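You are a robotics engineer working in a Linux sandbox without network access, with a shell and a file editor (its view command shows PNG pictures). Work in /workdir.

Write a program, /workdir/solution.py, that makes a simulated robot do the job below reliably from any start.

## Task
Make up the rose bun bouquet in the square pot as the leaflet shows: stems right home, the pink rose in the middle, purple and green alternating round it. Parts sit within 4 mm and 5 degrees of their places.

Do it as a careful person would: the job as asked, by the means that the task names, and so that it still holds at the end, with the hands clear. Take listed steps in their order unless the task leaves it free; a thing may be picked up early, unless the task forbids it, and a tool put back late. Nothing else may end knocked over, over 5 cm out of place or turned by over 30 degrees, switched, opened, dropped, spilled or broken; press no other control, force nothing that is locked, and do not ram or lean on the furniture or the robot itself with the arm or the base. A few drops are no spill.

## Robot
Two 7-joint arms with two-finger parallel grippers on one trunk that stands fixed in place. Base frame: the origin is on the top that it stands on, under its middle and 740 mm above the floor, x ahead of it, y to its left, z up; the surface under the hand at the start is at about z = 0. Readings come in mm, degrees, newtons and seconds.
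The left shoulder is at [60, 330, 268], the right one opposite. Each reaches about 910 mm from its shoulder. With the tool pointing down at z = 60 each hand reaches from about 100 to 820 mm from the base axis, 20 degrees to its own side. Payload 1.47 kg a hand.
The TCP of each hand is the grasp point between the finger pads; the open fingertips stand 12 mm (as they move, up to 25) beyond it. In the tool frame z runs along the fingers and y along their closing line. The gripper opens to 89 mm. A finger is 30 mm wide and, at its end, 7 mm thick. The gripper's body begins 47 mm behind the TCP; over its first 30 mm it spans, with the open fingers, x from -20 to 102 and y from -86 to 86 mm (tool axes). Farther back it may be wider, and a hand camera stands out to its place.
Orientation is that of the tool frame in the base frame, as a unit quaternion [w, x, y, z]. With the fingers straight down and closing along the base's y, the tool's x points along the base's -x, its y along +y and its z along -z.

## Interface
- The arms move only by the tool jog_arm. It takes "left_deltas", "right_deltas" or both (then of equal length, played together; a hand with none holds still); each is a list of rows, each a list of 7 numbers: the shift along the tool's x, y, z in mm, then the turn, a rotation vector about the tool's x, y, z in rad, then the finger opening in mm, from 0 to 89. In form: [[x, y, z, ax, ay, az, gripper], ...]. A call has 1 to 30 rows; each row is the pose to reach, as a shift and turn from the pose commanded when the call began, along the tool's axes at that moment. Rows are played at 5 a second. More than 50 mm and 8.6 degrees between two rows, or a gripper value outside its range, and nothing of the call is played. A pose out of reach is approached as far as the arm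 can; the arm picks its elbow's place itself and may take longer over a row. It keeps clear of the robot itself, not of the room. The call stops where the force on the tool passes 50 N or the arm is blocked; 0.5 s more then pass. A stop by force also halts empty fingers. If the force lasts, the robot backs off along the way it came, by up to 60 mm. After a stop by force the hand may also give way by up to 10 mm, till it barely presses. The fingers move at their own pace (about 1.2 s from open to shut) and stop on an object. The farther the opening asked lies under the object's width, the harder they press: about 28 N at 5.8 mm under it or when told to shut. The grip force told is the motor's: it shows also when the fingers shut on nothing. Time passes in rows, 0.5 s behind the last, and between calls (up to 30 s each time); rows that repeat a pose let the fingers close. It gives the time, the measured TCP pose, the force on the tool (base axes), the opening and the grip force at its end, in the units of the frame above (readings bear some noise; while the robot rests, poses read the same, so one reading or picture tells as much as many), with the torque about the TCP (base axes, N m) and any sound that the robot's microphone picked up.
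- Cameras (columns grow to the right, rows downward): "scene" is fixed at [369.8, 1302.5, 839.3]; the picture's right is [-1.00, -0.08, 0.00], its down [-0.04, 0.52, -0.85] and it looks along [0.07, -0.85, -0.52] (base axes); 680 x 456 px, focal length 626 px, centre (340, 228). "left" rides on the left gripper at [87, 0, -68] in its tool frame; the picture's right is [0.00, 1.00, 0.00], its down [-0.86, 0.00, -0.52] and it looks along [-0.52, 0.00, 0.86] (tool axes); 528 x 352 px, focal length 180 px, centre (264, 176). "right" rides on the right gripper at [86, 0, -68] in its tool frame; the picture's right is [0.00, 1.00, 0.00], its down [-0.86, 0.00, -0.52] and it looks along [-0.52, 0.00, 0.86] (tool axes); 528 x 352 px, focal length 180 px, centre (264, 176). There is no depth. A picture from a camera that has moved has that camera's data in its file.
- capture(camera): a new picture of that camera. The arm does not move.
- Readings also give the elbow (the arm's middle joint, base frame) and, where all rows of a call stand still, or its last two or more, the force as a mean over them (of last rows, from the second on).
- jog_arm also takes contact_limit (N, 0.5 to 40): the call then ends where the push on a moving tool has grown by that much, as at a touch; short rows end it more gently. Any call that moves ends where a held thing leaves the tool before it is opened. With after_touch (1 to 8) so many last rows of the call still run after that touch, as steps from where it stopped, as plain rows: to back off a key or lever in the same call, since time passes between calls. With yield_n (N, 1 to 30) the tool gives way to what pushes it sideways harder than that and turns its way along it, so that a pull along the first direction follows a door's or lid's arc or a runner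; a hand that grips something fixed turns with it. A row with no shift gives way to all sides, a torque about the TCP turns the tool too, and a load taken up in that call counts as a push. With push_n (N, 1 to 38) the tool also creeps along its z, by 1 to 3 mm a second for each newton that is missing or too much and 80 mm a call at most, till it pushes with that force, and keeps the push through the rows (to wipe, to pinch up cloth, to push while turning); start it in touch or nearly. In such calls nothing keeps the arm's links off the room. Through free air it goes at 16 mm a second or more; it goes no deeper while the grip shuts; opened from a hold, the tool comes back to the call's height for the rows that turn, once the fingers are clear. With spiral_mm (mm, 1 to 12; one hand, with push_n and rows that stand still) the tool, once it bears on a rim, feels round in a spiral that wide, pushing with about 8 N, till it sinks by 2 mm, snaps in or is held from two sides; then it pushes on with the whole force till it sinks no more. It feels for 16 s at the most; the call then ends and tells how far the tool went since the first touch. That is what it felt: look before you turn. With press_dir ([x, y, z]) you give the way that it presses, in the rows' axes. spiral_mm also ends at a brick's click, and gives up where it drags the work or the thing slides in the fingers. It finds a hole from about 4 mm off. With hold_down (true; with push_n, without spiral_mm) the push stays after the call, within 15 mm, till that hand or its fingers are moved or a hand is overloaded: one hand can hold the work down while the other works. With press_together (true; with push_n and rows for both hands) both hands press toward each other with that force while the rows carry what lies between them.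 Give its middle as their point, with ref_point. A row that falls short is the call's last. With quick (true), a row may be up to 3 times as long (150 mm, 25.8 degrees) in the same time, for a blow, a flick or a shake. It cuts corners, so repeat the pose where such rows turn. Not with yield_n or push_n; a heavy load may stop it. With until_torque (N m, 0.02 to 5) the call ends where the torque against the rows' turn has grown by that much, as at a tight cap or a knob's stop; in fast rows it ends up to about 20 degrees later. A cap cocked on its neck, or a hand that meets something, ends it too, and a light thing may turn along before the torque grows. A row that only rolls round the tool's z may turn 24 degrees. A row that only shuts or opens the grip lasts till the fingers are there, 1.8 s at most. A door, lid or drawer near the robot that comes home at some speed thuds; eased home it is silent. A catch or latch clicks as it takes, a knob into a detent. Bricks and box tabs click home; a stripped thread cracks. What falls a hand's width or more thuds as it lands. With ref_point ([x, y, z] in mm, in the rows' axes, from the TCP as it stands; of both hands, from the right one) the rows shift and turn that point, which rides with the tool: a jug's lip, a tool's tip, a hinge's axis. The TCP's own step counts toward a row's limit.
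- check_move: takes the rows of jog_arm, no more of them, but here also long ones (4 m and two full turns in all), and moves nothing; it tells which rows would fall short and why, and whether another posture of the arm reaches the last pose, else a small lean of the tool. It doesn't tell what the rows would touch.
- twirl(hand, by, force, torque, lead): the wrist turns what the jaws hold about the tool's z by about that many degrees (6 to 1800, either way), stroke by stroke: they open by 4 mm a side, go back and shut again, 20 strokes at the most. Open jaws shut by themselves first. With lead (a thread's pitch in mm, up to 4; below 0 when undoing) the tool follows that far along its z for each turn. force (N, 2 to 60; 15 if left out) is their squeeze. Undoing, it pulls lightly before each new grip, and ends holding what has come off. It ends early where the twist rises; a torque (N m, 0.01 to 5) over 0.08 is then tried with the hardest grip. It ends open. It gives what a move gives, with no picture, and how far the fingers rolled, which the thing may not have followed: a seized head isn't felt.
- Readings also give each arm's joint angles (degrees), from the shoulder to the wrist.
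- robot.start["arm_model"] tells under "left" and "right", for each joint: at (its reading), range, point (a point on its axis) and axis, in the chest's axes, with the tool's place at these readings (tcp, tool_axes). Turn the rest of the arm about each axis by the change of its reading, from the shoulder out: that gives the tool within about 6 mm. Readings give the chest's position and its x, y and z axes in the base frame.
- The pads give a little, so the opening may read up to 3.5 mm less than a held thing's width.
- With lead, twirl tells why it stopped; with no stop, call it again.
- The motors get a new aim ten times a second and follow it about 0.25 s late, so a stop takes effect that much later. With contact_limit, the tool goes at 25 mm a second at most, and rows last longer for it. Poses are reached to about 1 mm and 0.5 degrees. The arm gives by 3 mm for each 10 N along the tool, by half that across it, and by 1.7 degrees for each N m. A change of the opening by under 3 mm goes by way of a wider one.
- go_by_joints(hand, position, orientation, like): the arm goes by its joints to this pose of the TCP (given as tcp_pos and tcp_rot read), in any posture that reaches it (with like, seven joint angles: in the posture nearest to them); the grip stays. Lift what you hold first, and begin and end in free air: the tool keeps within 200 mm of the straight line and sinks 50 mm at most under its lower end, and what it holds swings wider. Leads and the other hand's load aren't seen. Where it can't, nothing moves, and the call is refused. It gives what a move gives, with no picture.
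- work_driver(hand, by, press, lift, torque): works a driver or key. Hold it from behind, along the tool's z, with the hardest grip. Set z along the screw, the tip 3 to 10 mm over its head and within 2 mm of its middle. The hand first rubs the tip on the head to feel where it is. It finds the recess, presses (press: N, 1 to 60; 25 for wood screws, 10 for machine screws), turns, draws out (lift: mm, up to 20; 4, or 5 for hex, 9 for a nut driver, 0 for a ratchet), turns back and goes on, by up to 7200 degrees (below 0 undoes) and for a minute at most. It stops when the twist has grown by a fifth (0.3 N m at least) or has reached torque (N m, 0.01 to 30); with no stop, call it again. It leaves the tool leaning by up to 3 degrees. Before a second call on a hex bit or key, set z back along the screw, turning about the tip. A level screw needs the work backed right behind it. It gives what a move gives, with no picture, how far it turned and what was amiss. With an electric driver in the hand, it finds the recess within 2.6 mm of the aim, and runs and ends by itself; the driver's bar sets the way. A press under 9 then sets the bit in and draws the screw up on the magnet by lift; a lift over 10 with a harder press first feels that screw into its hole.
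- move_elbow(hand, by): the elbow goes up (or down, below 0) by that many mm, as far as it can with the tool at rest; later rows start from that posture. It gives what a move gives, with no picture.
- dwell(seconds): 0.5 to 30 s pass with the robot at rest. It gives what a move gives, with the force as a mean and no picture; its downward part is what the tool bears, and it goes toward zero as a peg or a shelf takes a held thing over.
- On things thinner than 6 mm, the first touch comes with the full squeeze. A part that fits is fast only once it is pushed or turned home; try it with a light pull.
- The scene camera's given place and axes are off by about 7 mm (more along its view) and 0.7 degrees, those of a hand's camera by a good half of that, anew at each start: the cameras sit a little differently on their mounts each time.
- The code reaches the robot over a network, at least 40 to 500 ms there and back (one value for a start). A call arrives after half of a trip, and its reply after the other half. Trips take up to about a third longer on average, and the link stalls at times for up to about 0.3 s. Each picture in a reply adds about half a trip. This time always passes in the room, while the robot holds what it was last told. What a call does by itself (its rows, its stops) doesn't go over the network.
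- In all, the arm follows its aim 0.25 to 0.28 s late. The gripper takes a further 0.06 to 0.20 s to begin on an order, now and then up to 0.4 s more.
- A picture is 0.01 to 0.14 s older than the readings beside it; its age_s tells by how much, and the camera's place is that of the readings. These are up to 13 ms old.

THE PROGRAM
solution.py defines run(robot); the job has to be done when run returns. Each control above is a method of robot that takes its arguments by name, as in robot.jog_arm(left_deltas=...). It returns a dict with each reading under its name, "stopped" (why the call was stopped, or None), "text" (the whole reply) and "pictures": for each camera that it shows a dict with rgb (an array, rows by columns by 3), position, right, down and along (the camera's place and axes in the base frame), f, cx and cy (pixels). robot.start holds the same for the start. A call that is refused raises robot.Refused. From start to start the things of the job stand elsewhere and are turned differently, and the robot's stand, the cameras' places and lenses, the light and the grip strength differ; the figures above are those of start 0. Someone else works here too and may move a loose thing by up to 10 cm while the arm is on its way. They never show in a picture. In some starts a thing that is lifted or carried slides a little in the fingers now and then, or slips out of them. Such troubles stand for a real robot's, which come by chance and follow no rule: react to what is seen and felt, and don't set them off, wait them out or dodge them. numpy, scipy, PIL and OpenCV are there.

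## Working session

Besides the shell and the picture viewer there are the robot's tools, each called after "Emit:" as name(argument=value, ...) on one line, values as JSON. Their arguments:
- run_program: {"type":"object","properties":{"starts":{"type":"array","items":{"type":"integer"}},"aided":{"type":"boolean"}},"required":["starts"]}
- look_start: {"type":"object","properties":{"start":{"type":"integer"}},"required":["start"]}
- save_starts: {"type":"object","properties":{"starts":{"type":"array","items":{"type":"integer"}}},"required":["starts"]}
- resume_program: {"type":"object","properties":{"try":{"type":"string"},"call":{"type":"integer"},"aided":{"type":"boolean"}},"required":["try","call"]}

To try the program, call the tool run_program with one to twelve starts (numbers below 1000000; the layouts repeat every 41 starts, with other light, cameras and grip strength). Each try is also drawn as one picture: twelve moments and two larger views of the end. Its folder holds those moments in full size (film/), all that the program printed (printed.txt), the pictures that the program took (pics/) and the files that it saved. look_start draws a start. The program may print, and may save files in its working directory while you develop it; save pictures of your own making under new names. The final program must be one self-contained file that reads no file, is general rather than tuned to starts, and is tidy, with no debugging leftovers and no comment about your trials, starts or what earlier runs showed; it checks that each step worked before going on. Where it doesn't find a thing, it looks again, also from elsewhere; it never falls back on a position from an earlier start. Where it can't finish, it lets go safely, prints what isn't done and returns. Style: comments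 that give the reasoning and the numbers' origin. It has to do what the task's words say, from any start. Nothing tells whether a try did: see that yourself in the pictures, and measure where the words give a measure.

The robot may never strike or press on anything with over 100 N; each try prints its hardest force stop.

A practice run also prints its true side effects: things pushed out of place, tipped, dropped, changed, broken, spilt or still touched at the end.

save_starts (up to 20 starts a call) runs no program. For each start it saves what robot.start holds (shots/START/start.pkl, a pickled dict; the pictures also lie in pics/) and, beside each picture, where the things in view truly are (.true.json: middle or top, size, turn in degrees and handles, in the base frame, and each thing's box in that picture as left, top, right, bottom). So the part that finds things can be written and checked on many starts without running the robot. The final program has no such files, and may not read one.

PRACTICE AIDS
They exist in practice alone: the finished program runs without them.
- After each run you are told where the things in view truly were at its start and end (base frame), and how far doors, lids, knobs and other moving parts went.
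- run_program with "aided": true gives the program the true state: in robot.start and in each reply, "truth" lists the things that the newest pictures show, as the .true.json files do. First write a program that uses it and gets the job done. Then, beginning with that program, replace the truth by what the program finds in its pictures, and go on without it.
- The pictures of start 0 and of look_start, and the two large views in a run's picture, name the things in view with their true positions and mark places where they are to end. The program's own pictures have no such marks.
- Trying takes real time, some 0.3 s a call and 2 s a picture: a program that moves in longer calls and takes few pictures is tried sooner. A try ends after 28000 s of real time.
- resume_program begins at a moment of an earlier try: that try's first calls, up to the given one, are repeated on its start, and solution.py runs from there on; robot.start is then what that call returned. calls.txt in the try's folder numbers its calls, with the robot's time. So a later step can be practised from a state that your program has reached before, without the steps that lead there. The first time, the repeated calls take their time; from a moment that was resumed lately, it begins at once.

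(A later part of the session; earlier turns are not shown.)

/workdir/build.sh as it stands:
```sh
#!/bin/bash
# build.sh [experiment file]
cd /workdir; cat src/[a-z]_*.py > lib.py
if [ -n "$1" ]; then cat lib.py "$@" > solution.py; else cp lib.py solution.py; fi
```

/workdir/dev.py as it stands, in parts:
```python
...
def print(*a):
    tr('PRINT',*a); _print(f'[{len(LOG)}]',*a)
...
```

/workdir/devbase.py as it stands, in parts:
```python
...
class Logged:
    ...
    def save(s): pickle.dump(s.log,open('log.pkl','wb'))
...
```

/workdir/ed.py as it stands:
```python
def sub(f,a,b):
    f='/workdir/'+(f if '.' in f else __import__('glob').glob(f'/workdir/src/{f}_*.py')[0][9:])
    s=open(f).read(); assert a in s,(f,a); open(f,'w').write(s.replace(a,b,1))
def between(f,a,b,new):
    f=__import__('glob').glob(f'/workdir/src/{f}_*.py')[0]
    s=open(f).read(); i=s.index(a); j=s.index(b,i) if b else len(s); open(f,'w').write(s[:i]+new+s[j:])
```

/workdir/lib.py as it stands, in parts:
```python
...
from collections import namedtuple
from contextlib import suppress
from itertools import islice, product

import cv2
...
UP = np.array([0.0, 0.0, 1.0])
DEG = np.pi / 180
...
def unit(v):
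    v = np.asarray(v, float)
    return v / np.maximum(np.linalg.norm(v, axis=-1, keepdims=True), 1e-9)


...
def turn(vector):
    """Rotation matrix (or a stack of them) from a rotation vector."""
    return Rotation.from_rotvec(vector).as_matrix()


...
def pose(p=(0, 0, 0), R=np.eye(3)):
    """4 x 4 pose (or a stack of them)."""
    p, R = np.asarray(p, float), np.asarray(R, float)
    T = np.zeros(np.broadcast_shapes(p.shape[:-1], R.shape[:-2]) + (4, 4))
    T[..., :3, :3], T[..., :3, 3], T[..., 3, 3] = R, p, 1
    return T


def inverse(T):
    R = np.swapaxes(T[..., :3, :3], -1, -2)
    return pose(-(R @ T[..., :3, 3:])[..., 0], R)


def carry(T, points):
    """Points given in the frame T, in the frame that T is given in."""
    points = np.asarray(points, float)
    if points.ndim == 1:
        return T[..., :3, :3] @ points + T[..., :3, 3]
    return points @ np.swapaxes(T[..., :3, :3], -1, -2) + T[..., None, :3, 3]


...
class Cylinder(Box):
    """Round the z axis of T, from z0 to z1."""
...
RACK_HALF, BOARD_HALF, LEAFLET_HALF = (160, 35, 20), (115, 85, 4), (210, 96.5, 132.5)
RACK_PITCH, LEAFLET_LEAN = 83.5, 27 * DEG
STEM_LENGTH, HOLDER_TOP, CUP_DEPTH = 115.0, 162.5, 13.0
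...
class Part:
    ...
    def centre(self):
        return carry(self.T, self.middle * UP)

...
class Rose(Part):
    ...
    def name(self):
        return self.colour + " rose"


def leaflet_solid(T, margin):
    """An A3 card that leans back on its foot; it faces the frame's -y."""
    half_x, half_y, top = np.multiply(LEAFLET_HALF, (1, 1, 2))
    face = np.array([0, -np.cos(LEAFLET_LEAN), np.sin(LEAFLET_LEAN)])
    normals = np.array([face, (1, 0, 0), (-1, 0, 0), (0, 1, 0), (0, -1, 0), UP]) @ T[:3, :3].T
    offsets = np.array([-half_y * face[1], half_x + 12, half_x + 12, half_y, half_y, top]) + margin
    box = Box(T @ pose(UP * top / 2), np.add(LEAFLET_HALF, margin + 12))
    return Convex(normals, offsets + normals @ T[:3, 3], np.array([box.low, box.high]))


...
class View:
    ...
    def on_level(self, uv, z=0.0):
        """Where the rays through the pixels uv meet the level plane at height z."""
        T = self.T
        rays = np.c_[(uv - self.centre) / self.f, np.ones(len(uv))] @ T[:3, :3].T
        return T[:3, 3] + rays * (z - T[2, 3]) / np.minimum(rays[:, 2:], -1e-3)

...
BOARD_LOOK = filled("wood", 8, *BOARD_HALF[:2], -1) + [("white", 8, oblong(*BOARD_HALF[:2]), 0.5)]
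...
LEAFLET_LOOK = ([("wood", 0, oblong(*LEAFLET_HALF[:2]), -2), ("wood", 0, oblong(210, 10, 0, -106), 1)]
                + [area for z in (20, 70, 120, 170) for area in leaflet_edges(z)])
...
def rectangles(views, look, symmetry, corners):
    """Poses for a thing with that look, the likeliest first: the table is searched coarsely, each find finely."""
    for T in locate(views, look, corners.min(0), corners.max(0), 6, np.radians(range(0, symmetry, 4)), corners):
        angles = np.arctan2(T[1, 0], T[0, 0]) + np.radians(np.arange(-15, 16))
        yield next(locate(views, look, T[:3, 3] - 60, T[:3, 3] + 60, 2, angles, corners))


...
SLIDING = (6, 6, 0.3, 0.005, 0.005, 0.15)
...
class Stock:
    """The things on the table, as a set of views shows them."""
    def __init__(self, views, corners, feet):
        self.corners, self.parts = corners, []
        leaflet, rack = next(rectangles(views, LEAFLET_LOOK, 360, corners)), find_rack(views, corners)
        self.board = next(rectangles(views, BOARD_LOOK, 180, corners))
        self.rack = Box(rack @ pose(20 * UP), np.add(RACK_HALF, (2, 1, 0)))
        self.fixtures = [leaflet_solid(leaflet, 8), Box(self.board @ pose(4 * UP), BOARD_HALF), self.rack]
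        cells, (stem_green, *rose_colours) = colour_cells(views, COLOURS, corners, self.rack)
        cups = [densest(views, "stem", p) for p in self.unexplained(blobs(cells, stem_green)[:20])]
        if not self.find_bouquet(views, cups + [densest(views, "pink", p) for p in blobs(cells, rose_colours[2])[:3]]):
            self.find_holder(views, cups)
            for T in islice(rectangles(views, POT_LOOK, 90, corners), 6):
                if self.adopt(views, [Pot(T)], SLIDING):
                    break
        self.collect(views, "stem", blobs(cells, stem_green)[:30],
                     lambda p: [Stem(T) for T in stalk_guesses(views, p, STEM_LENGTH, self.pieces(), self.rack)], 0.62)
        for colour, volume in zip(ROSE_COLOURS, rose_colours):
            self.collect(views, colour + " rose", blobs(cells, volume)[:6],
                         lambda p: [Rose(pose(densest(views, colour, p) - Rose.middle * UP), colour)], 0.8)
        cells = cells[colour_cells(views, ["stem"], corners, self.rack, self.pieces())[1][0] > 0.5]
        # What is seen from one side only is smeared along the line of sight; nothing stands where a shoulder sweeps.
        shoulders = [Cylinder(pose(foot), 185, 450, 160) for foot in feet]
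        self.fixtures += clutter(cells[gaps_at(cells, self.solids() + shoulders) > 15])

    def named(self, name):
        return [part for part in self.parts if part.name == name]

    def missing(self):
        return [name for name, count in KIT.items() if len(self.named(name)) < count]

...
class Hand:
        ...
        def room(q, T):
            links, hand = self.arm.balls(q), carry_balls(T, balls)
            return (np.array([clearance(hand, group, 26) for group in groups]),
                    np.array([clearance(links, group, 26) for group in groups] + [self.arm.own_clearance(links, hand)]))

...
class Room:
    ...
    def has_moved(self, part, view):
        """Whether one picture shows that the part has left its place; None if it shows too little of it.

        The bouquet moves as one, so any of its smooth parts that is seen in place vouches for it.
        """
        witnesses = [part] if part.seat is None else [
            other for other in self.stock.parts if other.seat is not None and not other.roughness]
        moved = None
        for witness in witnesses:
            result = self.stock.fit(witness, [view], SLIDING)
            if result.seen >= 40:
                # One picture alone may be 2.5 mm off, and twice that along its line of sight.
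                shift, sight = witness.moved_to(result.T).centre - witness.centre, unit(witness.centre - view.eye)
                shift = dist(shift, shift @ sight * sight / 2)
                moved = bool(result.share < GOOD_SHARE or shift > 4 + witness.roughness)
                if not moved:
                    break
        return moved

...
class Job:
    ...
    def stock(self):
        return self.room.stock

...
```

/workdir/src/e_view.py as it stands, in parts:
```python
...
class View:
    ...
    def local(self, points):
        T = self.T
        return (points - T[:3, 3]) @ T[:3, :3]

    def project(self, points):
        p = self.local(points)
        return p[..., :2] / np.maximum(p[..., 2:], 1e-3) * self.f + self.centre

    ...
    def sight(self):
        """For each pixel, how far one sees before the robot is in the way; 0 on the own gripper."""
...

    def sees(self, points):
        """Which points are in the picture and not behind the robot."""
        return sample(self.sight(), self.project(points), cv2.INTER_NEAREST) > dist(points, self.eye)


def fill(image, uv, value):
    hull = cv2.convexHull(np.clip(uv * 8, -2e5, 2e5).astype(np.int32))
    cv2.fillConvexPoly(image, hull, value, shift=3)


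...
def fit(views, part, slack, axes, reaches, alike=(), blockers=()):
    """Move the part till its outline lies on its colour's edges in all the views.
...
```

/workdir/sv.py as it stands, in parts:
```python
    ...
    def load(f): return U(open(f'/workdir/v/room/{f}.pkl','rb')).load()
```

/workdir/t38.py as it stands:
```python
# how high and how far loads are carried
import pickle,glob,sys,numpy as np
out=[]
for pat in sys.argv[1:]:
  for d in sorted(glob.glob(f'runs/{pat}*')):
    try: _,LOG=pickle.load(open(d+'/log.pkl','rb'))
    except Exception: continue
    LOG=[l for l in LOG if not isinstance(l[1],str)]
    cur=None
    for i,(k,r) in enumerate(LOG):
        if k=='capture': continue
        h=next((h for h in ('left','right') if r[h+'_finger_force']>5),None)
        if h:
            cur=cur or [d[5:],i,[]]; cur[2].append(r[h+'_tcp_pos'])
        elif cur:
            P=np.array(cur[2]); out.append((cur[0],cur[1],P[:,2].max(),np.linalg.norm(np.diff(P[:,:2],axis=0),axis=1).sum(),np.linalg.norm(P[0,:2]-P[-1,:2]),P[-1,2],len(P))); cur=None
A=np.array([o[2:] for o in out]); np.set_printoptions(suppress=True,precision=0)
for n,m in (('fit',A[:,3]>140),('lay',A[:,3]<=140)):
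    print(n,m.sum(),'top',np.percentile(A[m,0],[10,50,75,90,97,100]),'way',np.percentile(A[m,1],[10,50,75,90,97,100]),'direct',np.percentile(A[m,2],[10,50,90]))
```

View /workdir/v/a.png

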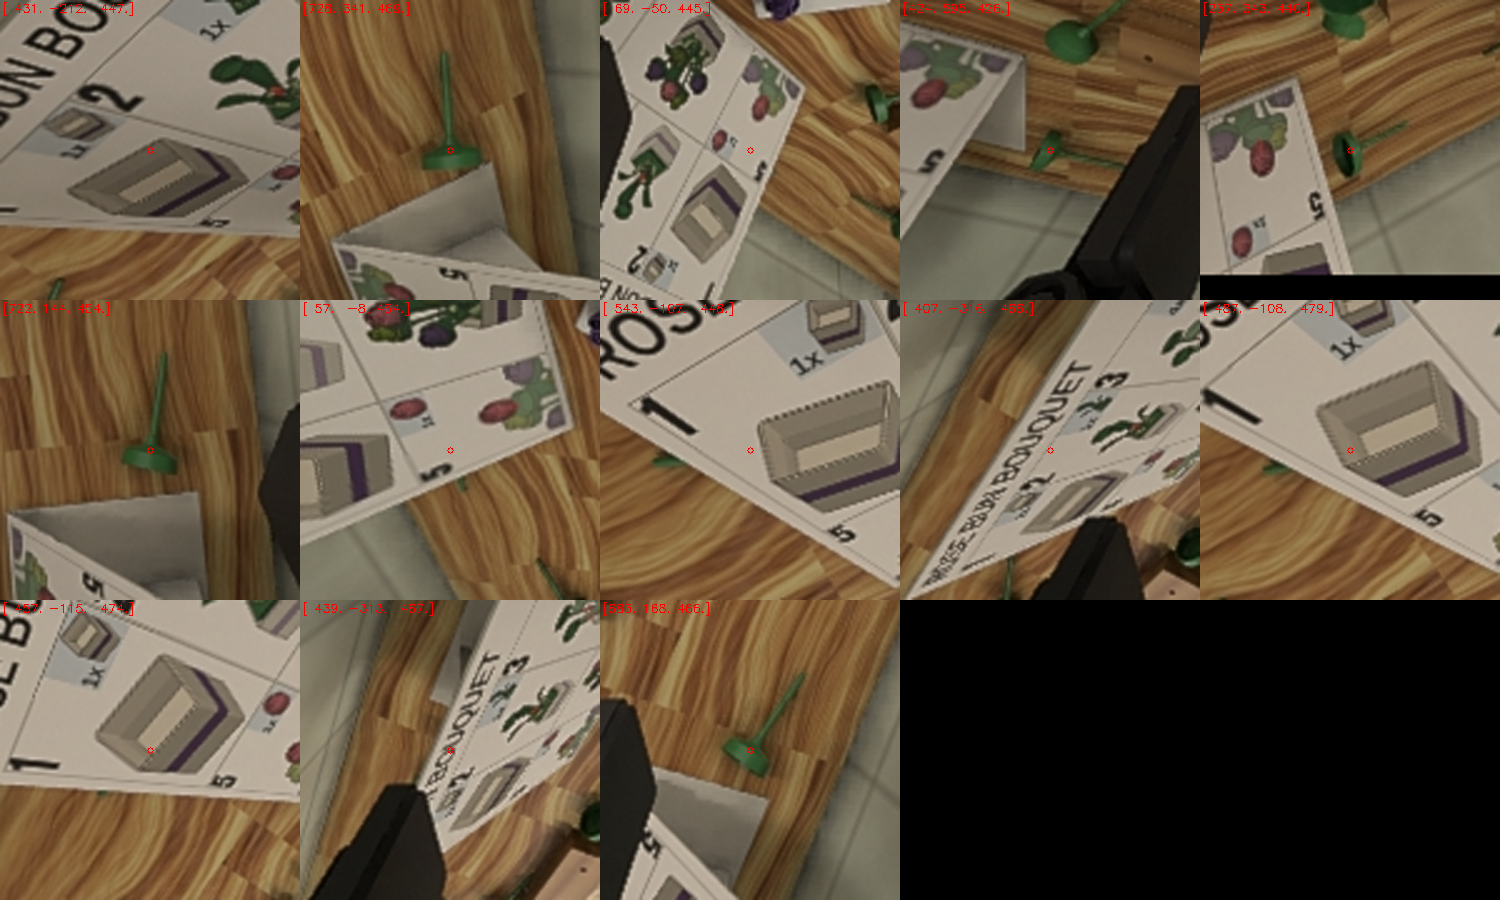

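```bash
cd /workdir && cat > e_.py <<'E'
from ed import *
sub('a',"from contextlib import suppress\n","from contextlib import suppress\nfrom copy import copy\n")
sub('e','''    def sees(self, points):
        """Which points are in the picture and not behind the robot."""
''','''    def screened(self, cards):
        """The same view, knowing that these flat cards (their corners) hide what lies behind them."""
        far = self.sight().copy()
        for corners in cards:
            covered = np.zeros(far.shape, np.uint8)
            fill(covered, self.project(corners), 1)
            v, u = np.nonzero(covered)
            a, b, c = self.local(corners[:3])
            normal = unit(np.cross(b - a, c - a))
            rays = unit(np.c_[(np.c_[u, v] - self.centre) / self.f, np.ones(len(u))])
            far[v, u] = np.minimum(far[v, u], abs(a @ normal) / (np.abs(rays @ normal) + 1e-6))
        view = copy(self)
        view.far = far
        return view

    def sees(self, points):
        """Which points are in the picture and not behind the robot."""
''')
sub('c','''def leaflet_solid(T, margin):''','''def leaflet_cards(T):
    """The corners of its face and of its foot, which meet in the fold at the top."""
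    half_x, half_y, top = np.multiply(LEAFLET_HALF, (1, 1, 2))
    fold = top * np.tan(LEAFLET_LEAN) - half_y
    return [carry(T, [(x, *edge) for x in (-half_x, half_x) for edge in ((y, 0), (fold, top))])
            for y in (-half_y, half_y)]


def leaflet_solid(T, margin):''')
sub('g','''        self.board = next(rectangles(views, BOARD_LOOK, 180, corners))
''','''        self.board = next(rectangles(views, BOARD_LOOK, 180, corners))
        views = [view.screened(leaflet_cards(leaflet)) for view in views]
''')
sub('g',"Cylinder(pose(foot), 185, 450, 160)","Cylinder(pose(foot), 170, 450, 180)")
sub('j','''            result = self.stock.fit(witness, [view], SLIDING)
            if result.seen >= 40:
''','''            # A wide search may settle on a crease beside the outline, so it counts only if it fits clearly better.
            result = max((self.stock.fit(witness, [view], SLIDING, reaches=(3, 2)), 0.1),
                         (self.stock.fit(witness, [view], SLIDING), 0), key=lambda pair: pair[0].share + pair[1])[0]
            if result.seen >= 40:
''')
E
python e_.py && ./build.sh dev.py && sed -n 175,317p src/e_view.py; cat > t39.py <<'E'
from sv import *
job=load('027_start47_161'); room=job.room; st=room.stock; views=room.views
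for n in (14,22,30):
    s=Stock(views[:n],room.corners,room.feet); print(n,s.missing(),[(p.name[:3],p.centre.round(),round(p.share,2)) for p in s.named('stem')])
import PIL.Image as I
T=next(rectangles(views, LEAFLET_LOOK, 360, room.corners)); tiles=[]
for v in views[:12]:
    w=v.screened(leaflet_cards(T)); im=v.rgb.copy(); m=w.sight()<v.sight(); im[m]=im[m]*0.6+np.array([0,0,90]); tiles.append(im)
I.fromarray(np.vstack([np.hstack(tiles[i:i+3]) for i in range(0,12,3)])).save('v/a.png')
E
time python t39.py
```

```text
    low = eyes[:, :2].min(0) - 400
    size = tuple(((eyes[:, :2].max(0) + 400 - low) / cell).astype(int).tolist())

    def on_top(uv):
        return np.c_[low + cell * uv, np.zeros(len(uv))]

    flat = []
    for v in views:
        foot, radius = (v.eye[:2] - low) / cell, 1.37 * v.eye[2] / cell  # out to 54 degrees from the plumb line
        spots = foot + ring(50, 0, 4)[:, :2] + 100 * v.T[:2, 2]
        warp = cv2.getPerspectiveTransform(np.float32(v.project(on_top(spots))), np.float32(spots))
        grey = cv2.warpPerspective(np.log(v.rgb[..., 1] + np.float32(8)), warp, size, flags=cv2.INTER_CUBIC)
        grain = cv2.GaussianBlur(grey, (0, 0), 1) - cv2.GaussianBlur(grey, (0, 0), 5)
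        wood = np.uint8((v.like("wood") > 0.3) & (v.sight() > 4000))
        wood = cv2.warpPerspective(wood, warp, size, flags=cv2.INTER_NEAREST)
        wood &= cv2.circle(0 * wood, foot.astype(int).tolist(), int(radius), 1, -1)
        flat.append((np.uint8(np.clip(128 + 500 * grain, 0, 255)), cv2.erode(wood, np.ones((25, 25), np.uint8))))
    pairs = []
    for i, (image, wood) in enumerate(flat):
        for j, (other, other_wood) in enumerate(flat[:i]):
            if not (wood & other_wood).any():
                continue
            a = cv2.goodFeaturesToTrack(image, 120, 0.05, 12, mask=wood & other_wood, blockSize=15)
            if a is None:
                continue
            b, found, unlike = cv2.calcOpticalFlowPyrLK(image, other, a, None, winSize=(25, 25),
                                                        maxLevel=2)
            good = (found[:, 0] == 1) & (unlike[:, 0] < 16)
            if good.sum() >= 4:
                a, b = on_top(a[good, 0]), on_top(b[good, 0])
                pairs.append((views[i], views[i].project(a), views[j], views[j].project(b)))
    return pairs


def calibrate(views):
    """Find how the hand cameras sit on their mounts: the table's grain must agree in all views.

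    Returns the number of spots that agree within 0.6 mm for each camera.
    """
    cameras = list(dict.fromkeys(v.camera for v in views))
    x = np.concatenate([np.r_[c.mount[:3, 3], 300 * turn_of(c.mount[:3, :3])] for c in cameras])

    def misfit(x):
        for camera, m in zip(cameras, x.reshape(-1, 6)):
            camera.mount = pose(m[:3], turn(m[3:] / 300))
        # The last terms hold weakly to the told place, which is good to some 4 mm.
        return np.concatenate([(v.on_level(a) - w.on_level(b))[:, :2].ravel()
                               for v, a, w, b in pairs] + [x / 20])

    for scale in (2.0, 0.4):
        pairs = table_matches(views)
        x = least_squares(misfit, x, loss="cauchy", f_scale=scale, max_nfev=25).x
        misfit(x)
    return {c: sum((dist(v.on_level(a), w.on_level(b)) < 0.6).sum()
                   for v, a, w, b in pairs if c in (v.camera, w.camera)) for c in cameras}


# ------------------------------------------------------------------ fitting a shape to pictures

def outline(view, pieces, alike, blockers):
    """Points on the outline of a union of convex pieces: places, pixels and outward normals.

    Left out are points against other pieces of the same colour (alike), and those behind the
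    robot or behind one of the solids (blockers).
    """
    painted = np.zeros(view.rgb.shape[:2], np.uint8)
    found = [(np.zeros((0, 3)), np.zeros((0, 2)), np.zeros((0, 2)))]
    for i, piece in enumerate(pieces + alike):
        if view.local(piece)[:, 2].min() < 15:
            continue
        uv = view.project(piece)
        fill(painted, uv, 1)
        if i >= len(pieces) or np.ptp(uv, axis=0).max() > 1500:
            continue
        order = cv2.convexHull(uv.astype(np.float32), returnPoints=False)[:, 0]
        following = np.roll(order, -1)
        sides = uv[following] - uv[order]
        lengths = np.linalg.norm(sides, axis=1)
        at = np.arange(1.0, lengths.sum(), 2.0)
        k = np.searchsorted(np.cumsum(lengths), at)
        back = ((np.cumsum(lengths)[k] - at) / lengths[k])[:, None]
        places = back * piece[order[k]] + (1 - back) * piece[following[k]]
        found.append((places, view.project(places), unit(sides[k, ::-1] * [1, -1])))
    places, uv, normals = (np.concatenate(column) for column in zip(*found))
    keep = view.sees(places)
    for out in (2, 3.5):
        keep &= sample(painted, uv + out * normals, cv2.INTER_NEAREST) == 0
    places, uv, normals = places[keep], uv[keep], normals[keep]
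    steps = np.geomspace(2, 130, 14)[:, None]
    rays = places[:, None] + steps * unit(view.eye - places)[:, None]
    keep = clearance(np.dstack([rays, np.zeros(rays.shape[:2])]), blockers, 1) > 0
    return places[keep], uv[keep], normals[keep]


def find_edges(view, colour, uv, normals, reach):
    """How far out along each normal (pixels) the colour ends, and whether it clearly does."""
    steps = np.arange(-reach - 4, reach + 4.01, 0.5)
    lines = uv[:, None] + steps[:, None] * normals[:, None]
    like = sample(view.like("purplish" if colour == "purple" else colour), lines)
    drop = ndimage.correlate1d(like, [1, 1, 1, 0, 0, 0, -1, -1, -1], axis=1, mode="nearest") / 3
    best = 8 + (drop - 0.25 * np.abs(steps) / (reach + 1))[:, 8:-8].argmax(1)
    rows = np.arange(len(uv))[:, None]
    clear = (drop[rows[:, 0], best] > 0.35) & (sample(view.sight(), lines)[rows[:, 0], best + 2] > 0)
    # Likeness is not linear in a blurred edge; the steepest change of the raw colour is.
    # Brightness counts less than hue there, since the wood's grain is mostly brightness.
    rgb = sample(view.rgb.astype(np.float32), lines)
    rgb -= 0.6 * rgb.mean(2, keepdims=True)
    change = rgb[rows[:, 0], best + 4] - rgb[rows[:, 0], best - 2]
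    slope = np.gradient((rgb * change[:, None]).sum(2), axis=1)
    peak = best - 2 + slope[rows, best[:, None] + np.arange(-2, 4)].argmax(1)
    window = peak[:, None] + np.arange(-2, 3)
    weight = np.maximum(slope[rows, window] - 0.4 * slope[rows, peak[:, None]], 1e-9)
    return (weight * steps[window]).sum(1) / weight.sum(1), clear


# A fitted pose, how many points of the outline are in sight, and the share of them that lie on an edge.
Fit = namedtuple("Fit", "T seen share")


def fit(views, part, slack, axes, reaches, alike=(), blockers=()):
    """Move the part till its outline lies on its colour's edges in all the views.

    slack: how far its middle may be expected to shift (mm) and turn, along the given axes.
    reaches: how many pixels to search for the edges, round by round.
    """
    prior = T = pose(part.centre, axes)
    within = inverse(T) @ part.T
    stiffness = np.diag(1 / np.square(slack))
    for reach in reaches:
        rows, gaps, strays, total = [], [], [], 0
        pieces = [carry(T @ within, piece) for piece in part.shape]
        for view in views:
            places, uv, normals = outline(view, pieces, list(alike), blockers)
            total += len(uv)
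            if not len(uv):
                continue
            stray = part.roughness * view.f / dist(view.eye, T[:3, 3])  # in pixels
            gap, clear = find_edges(view, part.colour, uv, normals, reach + round(stray))
            p, n = view.local(places[clear]), normals[clear]
            pull = np.c_[n, -(n * p[:, :2]).sum(1) / p[:, 2]] * view.f / p[:, 2:]
            pull = pull @ view.T[:3, :3].T @ T[:3, :3]
            rows.append(np.c_[pull, np.cross(carry(inverse(T), places[clear]), pull)])
            gaps.append(gap[clear])
14 [] [('ste', array([584., 141.,  25.]), np.float64(0.89)), ('ste', array([807., 291.,  25.]), np.float64(0.8)), ('ste', array([725., -29.,  24.]), np.float64(0.95)), ('ste', array([899., 246.,  25.]), np.float64(0.82))]
22 [] [('ste', array([584., 141.,  25.]), np.float64(0.91)), ('ste', array([807., 291.,  25.]), np.float64(0.88)), ('ste', array([899., 246.,  25.]), np.float64(0.92)), ('ste', array([725., -29.,  24.]), np.float64(0.96))]
30 [] [('ste', array([584., 141.,  24.]), np.float64(0.95)), ('ste', array([808., 290.,  25.]), np.float64(0.9)), ('ste', array([899., 245.,  24.]), np.float64(0.95)), ('ste', array([725., -29.,  24.]), np.float64(0.96))]
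real	0m47.644s
user	0m48.133s
sys	0m0.400s
```

View /workdir/v/a.png

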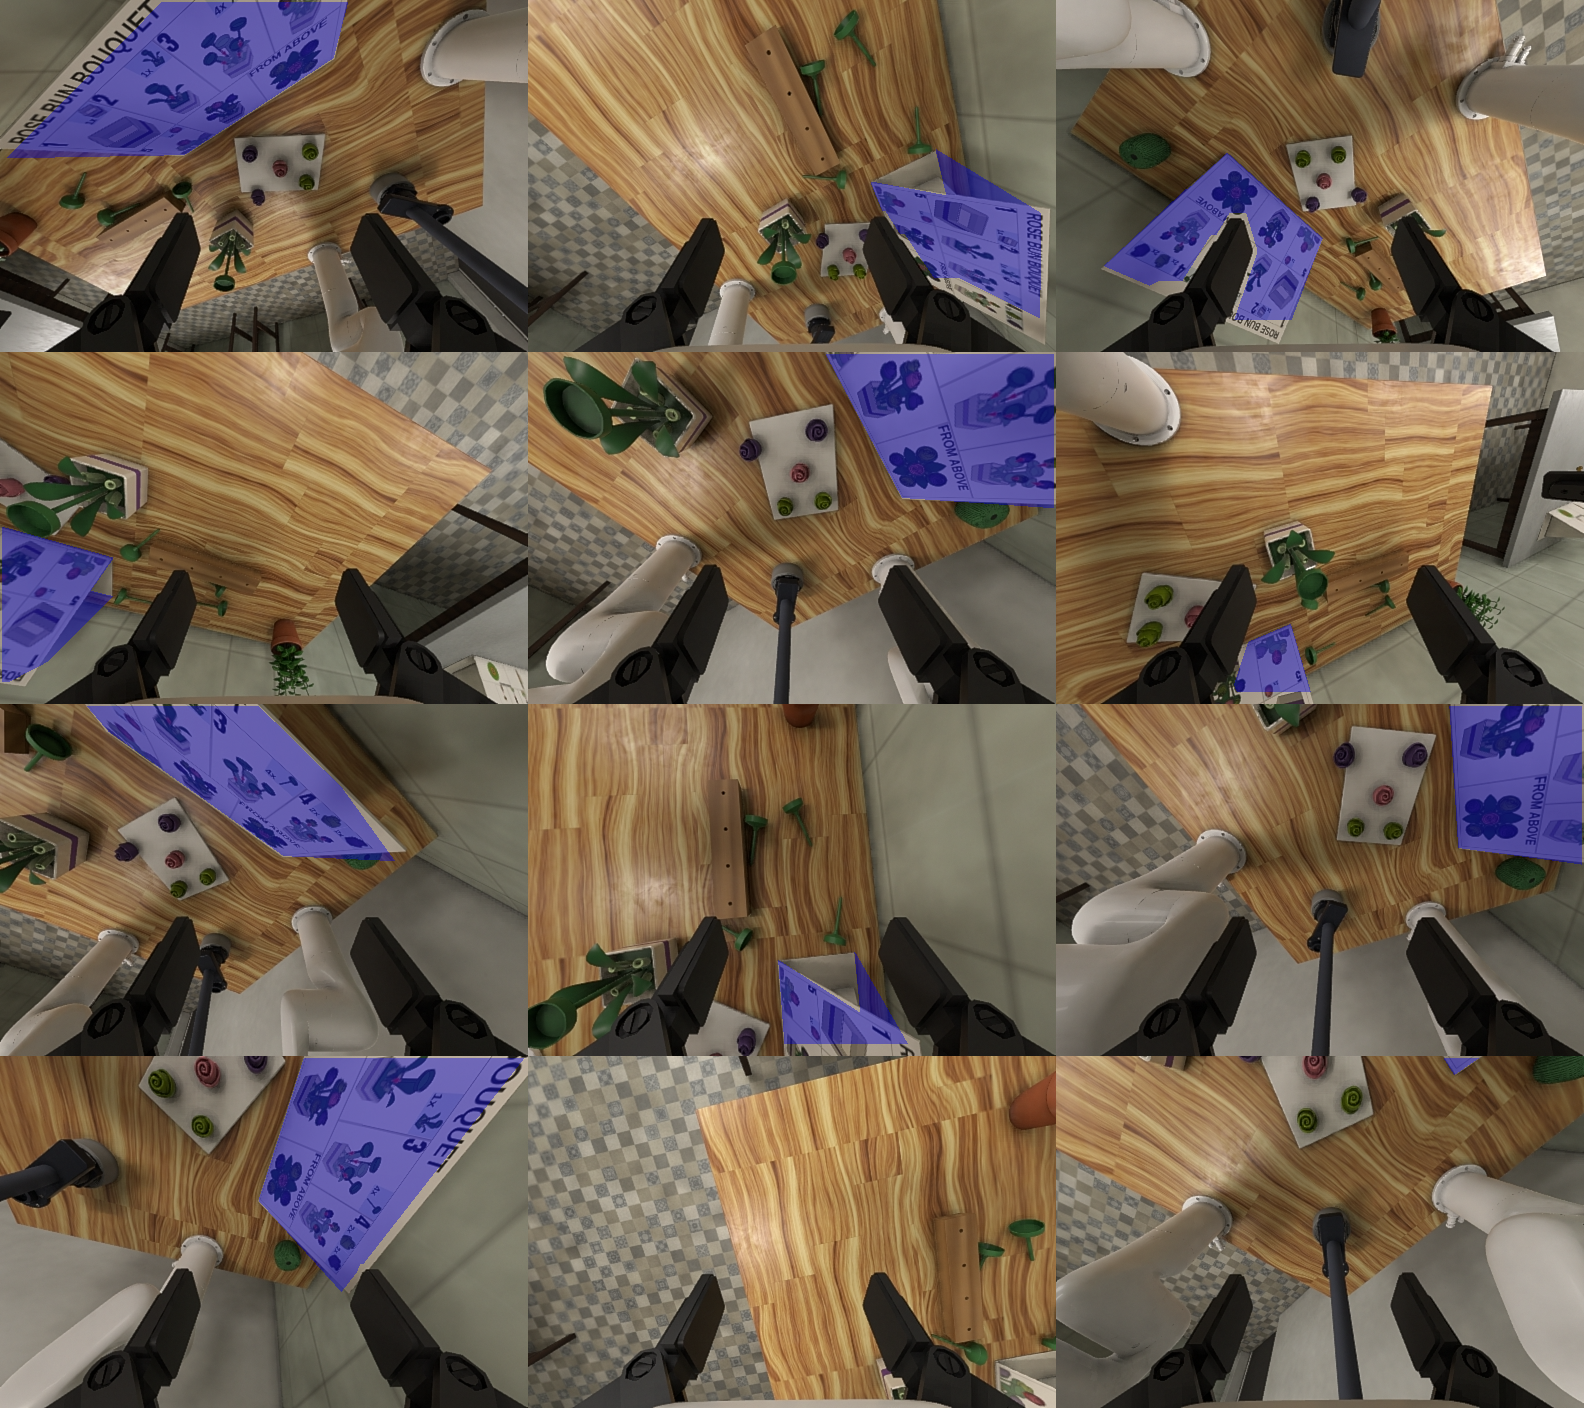

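```bash
cd /workdir && ls shots | tr '\n' ' '; python - <<'E'
import json,glob
for s in (0,6,8):
    for f in glob.glob(f'shots/{s}/pics/*scene.true.json')[:1]:
        d=json.load(open(f)); d=d if isinstance(d,list) else d.get('things',d)
        for t in d:
            if 'leaf' in t['name'] or 'card' in t['name']: print(s,t)
E
cat > t39.py <<'E'
from sv import *
import PIL.Image as I
job=load('027_start47_161'); room=job.room; st=room.stock; views=room.views
T=next(rectangles(views, LEAFLET_LOOK, 360, room.corners)); tiles=[]; print(T[:3,3],np.degrees(np.arctan2(T[1,0],T[0,0])))
for k in (0,1,7,9):
    v=views[k]; im=cv2.resize(v.rgb,None,fx=1.6,fy=1.6,interpolation=cv2.INTER_CUBIC)
    for c in leaflet_cards(T):
        uv=(v.project(c[[0,1,3,2]])+0.5)*1.6; cv2.polylines(im,[uv.astype(np.int32)],True,(255,0,0),1)
    tiles.append(im)
I.fromarray(np.vstack([np.hstack(tiles[i:i+2]) for i in range(0,4,2)])).save('v/a.png')
E
python t39.py; grep -i leaflet runs/027_start47/printed.txt
```

```text
0 1 10 11 12 13 14 15 16 17 18 19 2 20 21 22 23 24 25 26 27 28 29 3 4 5 6 7 8 9 0 {'name': 'leaflet', 'centre': [437.0, -232.0, 133.0], 'size': [420.0, 193.0, 265.0], 'yaw': -127.0, 'tilt': 0, 'foot_top_z': [0.0, 265.0], 'box': [286, 78, 438, 235]}
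6 {'name': 'leaflet', 'centre': [510.0, -181.0, 133.0], 'size': [420.0, 193.0, 265.0], 'yaw': -135.0, 'tilt': 0, 'foot_top_z': [0.0, 265.0], 'box': [220, 9, 405, 223]}
8 {'name': 'leaflet', 'centre': [489.0, -214.0, 133.0], 'size': [420.0, 193.0, 265.0], 'yaw': -138.0, 'tilt': 0, 'foot_top_z': [0.0, 265.0], 'box': [417, 113, 619, 354]}
[ 512. -182.    0.] -135.0
```

View /workdir/v/a.png

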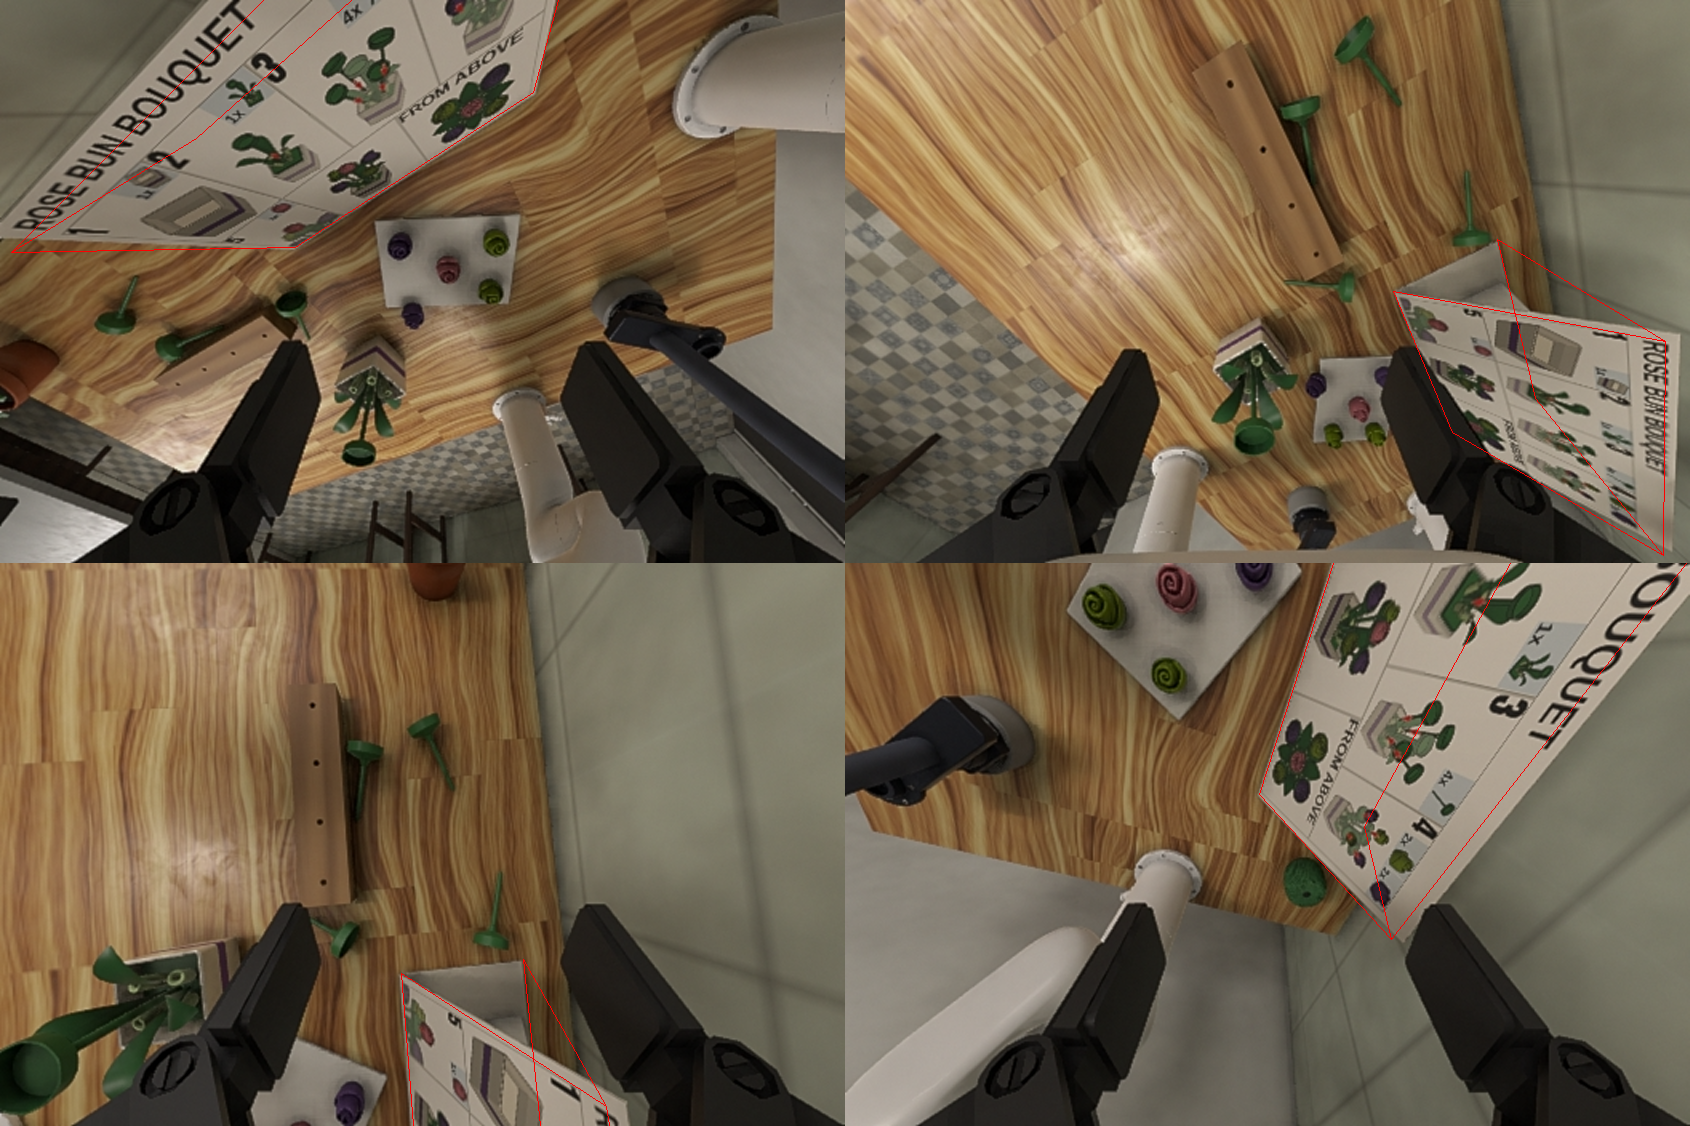

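```bash
cd /workdir && cat > t39.py <<'E'
from sv import *
job=load('027_start47_161'); room=job.room; views=room.views
T=pose([510,-181,0],turn(-135*DEG*UP))
for k,uv in ((1,(1680-845,334)),(7,(627,1100-563))):
    v=views[k]; p=v.on_level(np.array([uv])/1.6-0.5,265); l=carry(inverse(T),p)[0]; print(l,np.degrees(np.arctan2(l[1]+96.5,265)))
E
python t39.py
```

```text
[-212.4   53.3  265. ] 29.473577249113976
[-212.8   54.8  265. ] 29.72749290533756
```

```bash
cd /workdir && cat > e_.py <<'E'
from ed import *
sub('c',"83.5, 27 * DEG","83.5, 30 * DEG")
between('c','def leaflet_cards(T)','def leaflet_solid','''def leaflet_face(T):
    """The corners of the card."""
    half_x, half_y, top = np.multiply(LEAFLET_HALF, (1, 1, 2))
    return carry(T, [(x, z * np.tan(LEAFLET_LEAN) - half_y, z) for x in (-half_x, half_x) for z in (0, top)])


''')
sub('c','An A3 card that leans back on its foot','A card that leans back over its foot')
between('e','    def screened(self','    def sees(self','''    def screened(self, corners):
        """The same view, knowing that a flat card with these corners hides what lies behind it."""
        far, view = self.sight().copy(), copy(self)
        covered = np.zeros(far.shape, np.uint8)
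        fill(covered, self.project(corners), 1)
        v, u = np.nonzero(covered)
        a, b, c = self.local(corners[:3])
        normal = unit(np.cross(b - a, c - a))
        rays = unit(np.c_[(np.c_[u, v] - self.centre) / self.f, np.ones(len(u))])
        far[v, u] = np.minimum(far[v, u], abs(a @ normal) / (np.abs(rays @ normal) + 1e-6))
        view.far = far
        return view

''')
sub('g','leaflet_cards(leaflet)','leaflet_face(leaflet)')
E
python e_.py && ./build.sh dev.py && cat t26.py svtest.py; ls v/surv* | head -3; python t38.py 024 025 026 027
```

```text
# shares of true and false candidates
from surveys import *
KEY={'pot':'gift','holder':'holder','stem':'cupped'}
out=[]
_fit=Stock.fit
def fit_(self,part,views,slack,*a,**k):
    r=_fit(self,part,views,slack,*a,**k)
    ts=[t for t in truth if KEY.get(part.name,part.name.split()[0]+' steamed') in t['name']]
    c=carry(r.T,UP*{'pot':43.5,'holder':81.7,'stem':57.5}.get(part.name,20.8)); e=min([dist(t['centre'],c) for t in ts],default=-1)
    out.append((f,part.name,part.centre,[(r.share,r.seen,e)]*4)); return r
Stock.fit=fit_
F=sorted(glob.glob('v/sv/*.pkl'))[int(sys.argv[1])::2]
for f in F:
    V,corners,truth=load(f); S=Stock(V,corners,np.array([[60,330,0],[60,-330,0.]])); bad=[]
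    for p in S.parts:
        ts=[t for t in truth if KEY.get(p.name,p.name.split()[0]+' steamed') in t['name']]
        c=carry(p.T,UP*{'pot':43.5,'holder':81.7,'stem':57.5}.get(p.name,20.8)); e=min([dist(t['centre'],c) for t in ts],default=-1)
        if e>6: bad.append(f'{p.name} e{e:.0f} {p.share:.2f}')
    if S.missing() or bad: print(f,S.missing(),bad,flush=True)
pickle.dump(out,open(f'v/t26_{sys.argv[1]}.pkl','wb'))
from surveys import *
KEY={'pot':'gift','holder':'holder','stem':'cupped'}
_bf=Stock.best_fit
def bf(self,guesses,views,slack,reaches):
    r=_bf(self,guesses,views,slack,reaches)
    if r:
        f=self.fit(r,near(views,r),slack,reaches=(2,)); r.q=f'{f.share:.2f}/{f.seen}'
    return r
Stock.best_fit=bf
for f in sorted(glob.glob('v/sv/*.pkl')) if len(sys.argv)<2 else sys.argv[1:]:
    V,corners,truth=load(f); t0=time.time(); S=Stock(V,corners,np.array([[60,330,0],[60,-330,0.]])); o=[]
    for p in S.parts:
        ts=[t for t in truth if KEY.get(p.name,p.name.split()[0]+' steamed') in t['name']]
        c=carry(p.T,UP*{'pot':43.5,'holder':81.7,'stem':57.5}.get(p.name,20.8)); e=min([dist(t['centre'],c) for t in ts],default=-1)
        o.append(f"{p.name[:3]}{'*' if p.seat is not None else ''} {e:.0f}"+(f"({p.q})" if hasattr(p,'q') else ''))
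    print(f[5:-4],len(V),f'{time.time()-t0:.0f}s',S.missing(),*o,flush=True)
    fx=[]
    for nm,T in (('bun board',S.board),('stem rack',S.rack.T)):
        ts=[t for t in truth if nm in t['name']]
        if ts: fx.append(f"{nm} {dist(ts[0]['centre'][:2],T[:2,3]):.0f}/{(ts[0]['yaw']-np.degrees(np.arctan2(T[1,0],T[0,0]))+90)%180-90:.0f}")
    print('      ',*fx,flush=True)
v/survey_013_596.pkl
fit 392 top [380. 388. 392. 429. 434. 526.] way [ 219.  381.  563.  784. 1009. 1252.] direct [184. 288. 447.]
lay 106 top [ 95. 140. 178. 276. 338. 445.] way [  38.  411.  623.  730.  876. 1181.] direct [ 38. 375. 640.]
```

```bash
cd /workdir && (python t26.py 0 > v/t26_0.txt 2>&1 &) ; (python t26.py 1 > v/t26_1.txt 2>&1 &) ; grep -H -E 'slipped|lost its' runs/02[0-9]*/printed.txt runs/01[5-9]*/printed.txt | cut -c1-110; ls -d runs/02[0-9]* runs/01[5-9]* | wc -l; grep -H 'Not done' runs/02*/printed.txt
```

```text
runs/021_start25/printed.txt:[64] Setback: the left hand has lost its load.
runs/021_start25/printed.txt:[312] Setback: the left hand has lost its load.
runs/022_start29/printed.txt:[353] Setback: the left hand has lost its load.
runs/022_start50/printed.txt:[202] Setback: the left hand has lost its load.
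runs/022_start50/printed.txt:[336] Setback: the left hand has lost its load.
runs/023_start48/printed.txt:[213] Setback: the stem has slipped.
runs/023_start48/printed.txt:[214] Setback: the left hand has lost its load.
runs/024_start60/printed.txt:[340] Setback: the right hand has lost its load.
runs/026_start48/printed.txt:[271] Setback: the left hand has lost its load.
runs/026_start89/printed.txt:[318] Setback: the green rose has slipped.
runs/026_start89/printed.txt:[319] Setback: the left hand has lost its load.
runs/026_start89/printed.txt:[518] Setback: the left hand has lost its load.
runs/027_start126/printed.txt:[180] Setback: the left hand has lost its load.
runs/027_start126/printed.txt:[287] Setback: the left hand has lost its load.
runs/027_start140/printed.txt:[422] Setback: the purple rose has slipped.
runs/027_start140/printed.txt:[423] Setback: the right hand has lost its load.
runs/027_start140/printed.txt:[494] Setback: the left hand has lost its load.
runs/027_start42/printed.txt:[159] Setback: the left hand has lost its load.
runs/027_start42/printed.txt:[276] Setback: the left hand has lost its load.
runs/027_start85/printed.txt:[212] Setback: the stem has slipped.
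runs/027_start85/printed.txt:[213] Setback: the left hand has lost its load.
runs/015_start0/printed.txt:[73] Setback: the left hand has lost its load.
runs/015_start0/printed.txt:[722] Setback: the left hand has lost its load.
runs/016_start2/printed.txt:[442] Setback: the pink rose has slipped.
runs/016_start2/printed.txt:[443] Setback: the right hand has lost its load.
runs/016_start26/printed.txt:[348] Setback: the right hand has lost its load.
runs/017_start12/printed.txt:[118] Setback: the left hand has lost its load.
runs/017_start12/printed.txt:[178] Setback: the left hand has lost its load.
runs/017_start4/printed.txt:[276] Setback: the stem has slipped.
runs/017_start4/printed.txt:[277] Setback: the left hand has lost its load.
runs/017_start4/printed.txt:[368] Setback: the stem has slipped.
runs/017_start4/printed.txt:[369] Setback: the left hand has lost its load.
runs/017_start6/printed.txt:[126] Setback: the left hand has lost its load.
runs/017_start6/printed.txt:[391] Setback: the purple rose has slipped.
runs/017_start6/printed.txt:[392] Setback: the left hand has lost its load.
runs/017_start8/printed.txt:[291] Setback: the left hand has lost its load.
runs/018_start16/printed.txt:[111] Setback: the left hand has lost its load.
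runs/018_start17/printed.txt:[67] Setback: the left hand has lost its load.
runs/018_start17/printed.txt:[133] Setback: the holder has slipped.
runs/018_start17/printed.txt:[311] Setback: the holder has slipped.
runs/018_start17/printed.txt:[396] Setback: the holder has slipped.
runs/018_start17/printed.txt:[568] Setback: the holder has slipped.
runs/018_start18/printed.txt:[61] Setback: the right hand has lost its load.
runs/018_start18/printed.txt:[119] Setback: the holder has slipped.
runs/019_start25/printed.txt:[241] Setback: the left hand has lost its load.
runs/019_start25/printed.txt:[394] Setback: the left hand has lost its load.
runs/019_start25/printed.txt:[658] Setback: the left hand has lost its load.
runs/019_start4/printed.txt:[227] Setback: the left hand has lost its load.
runs/019_start4/printed.txt:[284] Setback: the right hand has lost its load.
runs/019_start4/printed.txt:[391] Setback: the stem has slipped.
runs/019_start4/printed.txt:[392] Setback: the left hand has lost its load.
99
runs/021_start22/printed.txt:[324] Not done: 3 x stem, 2 x green rose, 2 x purple rose, 1 x pink rose.
runs/022_start27/printed.txt:[536] Not done: 1 x stem, 2 x green rose, 2 x purple rose, 1 x pink rose.
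runs/025_start44/printed.txt:[462] Not done: 1 x stem, 2 x green rose, 2 x purple rose, 1 x pink rose.
runs/027_start126/printed.txt:[1324] Not done: 1 x stem, 2 x green rose, 2 x purple rose, 1 x pink rose.
```

```bash
cd /workdir && cat replay.py ov.py surveys.py | head -90
```

```text
# replay.py run  -> runs the run's own solution.py (or, with 'new', the present one) against the logged replies
import sys,pickle,glob,cv2,os
def replayer(run):
    start,LOG=pickle.load(open(f'runs/{run}/log.pkl','rb'))
    pics=[f for f in sorted(glob.glob(f'runs/{run}/pics/*.png'),key=lambda f:int(os.path.basename(f).split('_')[0])) if not os.path.basename(f).startswith('000')]
    class Stop(BaseException): pass
    class R:
        class Refused(Exception): pass
        def __init__(s): s.start=start; s.i=0; s.p=0; s.until=1e9; s.Stop=Stop
        def __getattr__(s,k):
            def g(**kw):
                if s.i>=min(len(LOG),s.until): raise Stop()
                k0,r=LOG[s.i]; s.i+=1
                assert k0==k,(s.i,k0,k)
                if isinstance(r,str): raise s.Refused(r)
                if k=='capture':
                    r=dict(r); r['pictures']={c:dict(p,rgb=cv2.imread(pics[s.p])[...,::-1].copy()) for c,p in r['pictures'].items()}; s.p+=1
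                return r
            return g
    return R()
# overlay helper
from sv import *
import glob
def logof(run):
    _,LOG=pickle.load(open(f'runs/{run}/log.pkl','rb')); return [l for l in LOG if not isinstance(l[1],str)]
def pic(run,call):
    LOG=logof(run); n=sum(k=='capture' for k,r in LOG[:call])-1
    P=[f for f in sorted(glob.glob(f'runs/{run}/pics/*.png'),key=lambda f:int(os.path.basename(f).split('_')[0])) if not os.path.basename(f).startswith('000')]
    p=dict(next(iter(LOG[call-1][1]['pictures'].values()))); p['rgb']=cv2.imread(P[n])[...,::-1].copy(); return p
def draw(v,part,s=2,blockers=()):
    im=cv2.resize(v.rgb[...,::-1],None,fx=s,fy=s,interpolation=cv2.INTER_CUBIC)
    pl,uv,nn=outline(v,part.pieces(),[],list(blockers))
    if len(uv):
        gap,clear=find_edges(v,part.colour,uv,nn,2)
        for q,g,cl in zip(uv,gap,clear): cv2.circle(im,tuple((q*s+s/2-.5).astype(int).tolist()),1,(0,255,255) if cl and abs(g)<1.2 else (0,0,255),-1)
    return im
# surveys.py: cache every survey of the given runs as v/sv/<run>_<call>.pkl ; load(f) gives views, corners, truth
import sys,pickle,glob,os,re,time
exec(open('/workdir/lib.py').read()); np.set_printoptions(suppress=True,precision=1,linewidth=220)
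def P(run): return [f for f in sorted(glob.glob(f'runs/{run}/pics/*.png'),key=lambda f:int(os.path.basename(f).split('_')[0])) if not os.path.basename(f).startswith('000')]
def walk(run):
    """yields (call, view) for each capture, with calibrated cameras; the room is kept up to date"""
    s,L=pickle.load(open(f'runs/{run}/log.pkl','rb')); L=[(k,r) for k,r in L if not isinstance(r,str)]; files=P(run)
    class R:
        start=s
        def capture(self,camera): return self.r
    rb=R(); room=Room(rb); i=0; out=[]
    for n,(k,r) in enumerate(L):
        if k!='capture':
            for h in room.hands:
                if h.name+'_tcp_pos' in r: h.read(r)
            continue
        c=list(r['pictures'])[0]; i+=1
        if c=='scene': continue
        rb.r=dict(r,pictures={c:dict(r['pictures'][c],rgb=cv2.imread(files[i-1])[...,::-1].copy())})
        v=room.hands[HANDS.index(c)].look(); v.truth=r.get('truth') or []; v.call=n+1; v.hand=c; v.n=i-1; out.append(v)
    return room,out
def load(f):
    d=pickle.load(open(f,'rb')); cams={}
    for h,(m,c,o) in d['cams'].items(): cam=cams[h]=Camera.__new__(Camera); cam.mount,cam.cast,cam.offset=m,c,o
    return [View(p,cams[h],hand_outline(w) if np.isscalar(w) else w,b) for p,h,w,b in d['views']],d['corners'],d['truth']
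if __name__=='__main__':
  os.makedirs('v/sv',exist_ok=True)
  for run in sys.argv[1:]:
    room,V=walk(run)
    try: S=[(int(a),int(b)) for a,b in re.findall(r'\[(\d+)\] survey -> (\d+) views',open(f'runs/{run}/trace.txt').read())]
    except FileNotFoundError: S=[(V[min(len(V),18)-1].call,min(len(V),18))]
    for j,(call,n) in enumerate(S):
        W=[v for v in V if v.call<=call][-n:]
        if j==0: calibrate(W); corners,_=find_table(W,room.feet)
        truth={(t['name'],tuple(t['centre'])):t for v in W for t in v.truth}
        pickle.dump(dict(cams={h.name:(h.camera.mount,h.camera.cast,h.camera.offset) for h in room.hands},views=[(v.picture,v.hand,v.gripper,v.body) for v in W],corners=corners,truth=list(truth.values())),open(f'v/sv/{run}_{call}.pkl','wb'))
    print(run,S,flush=True)
```

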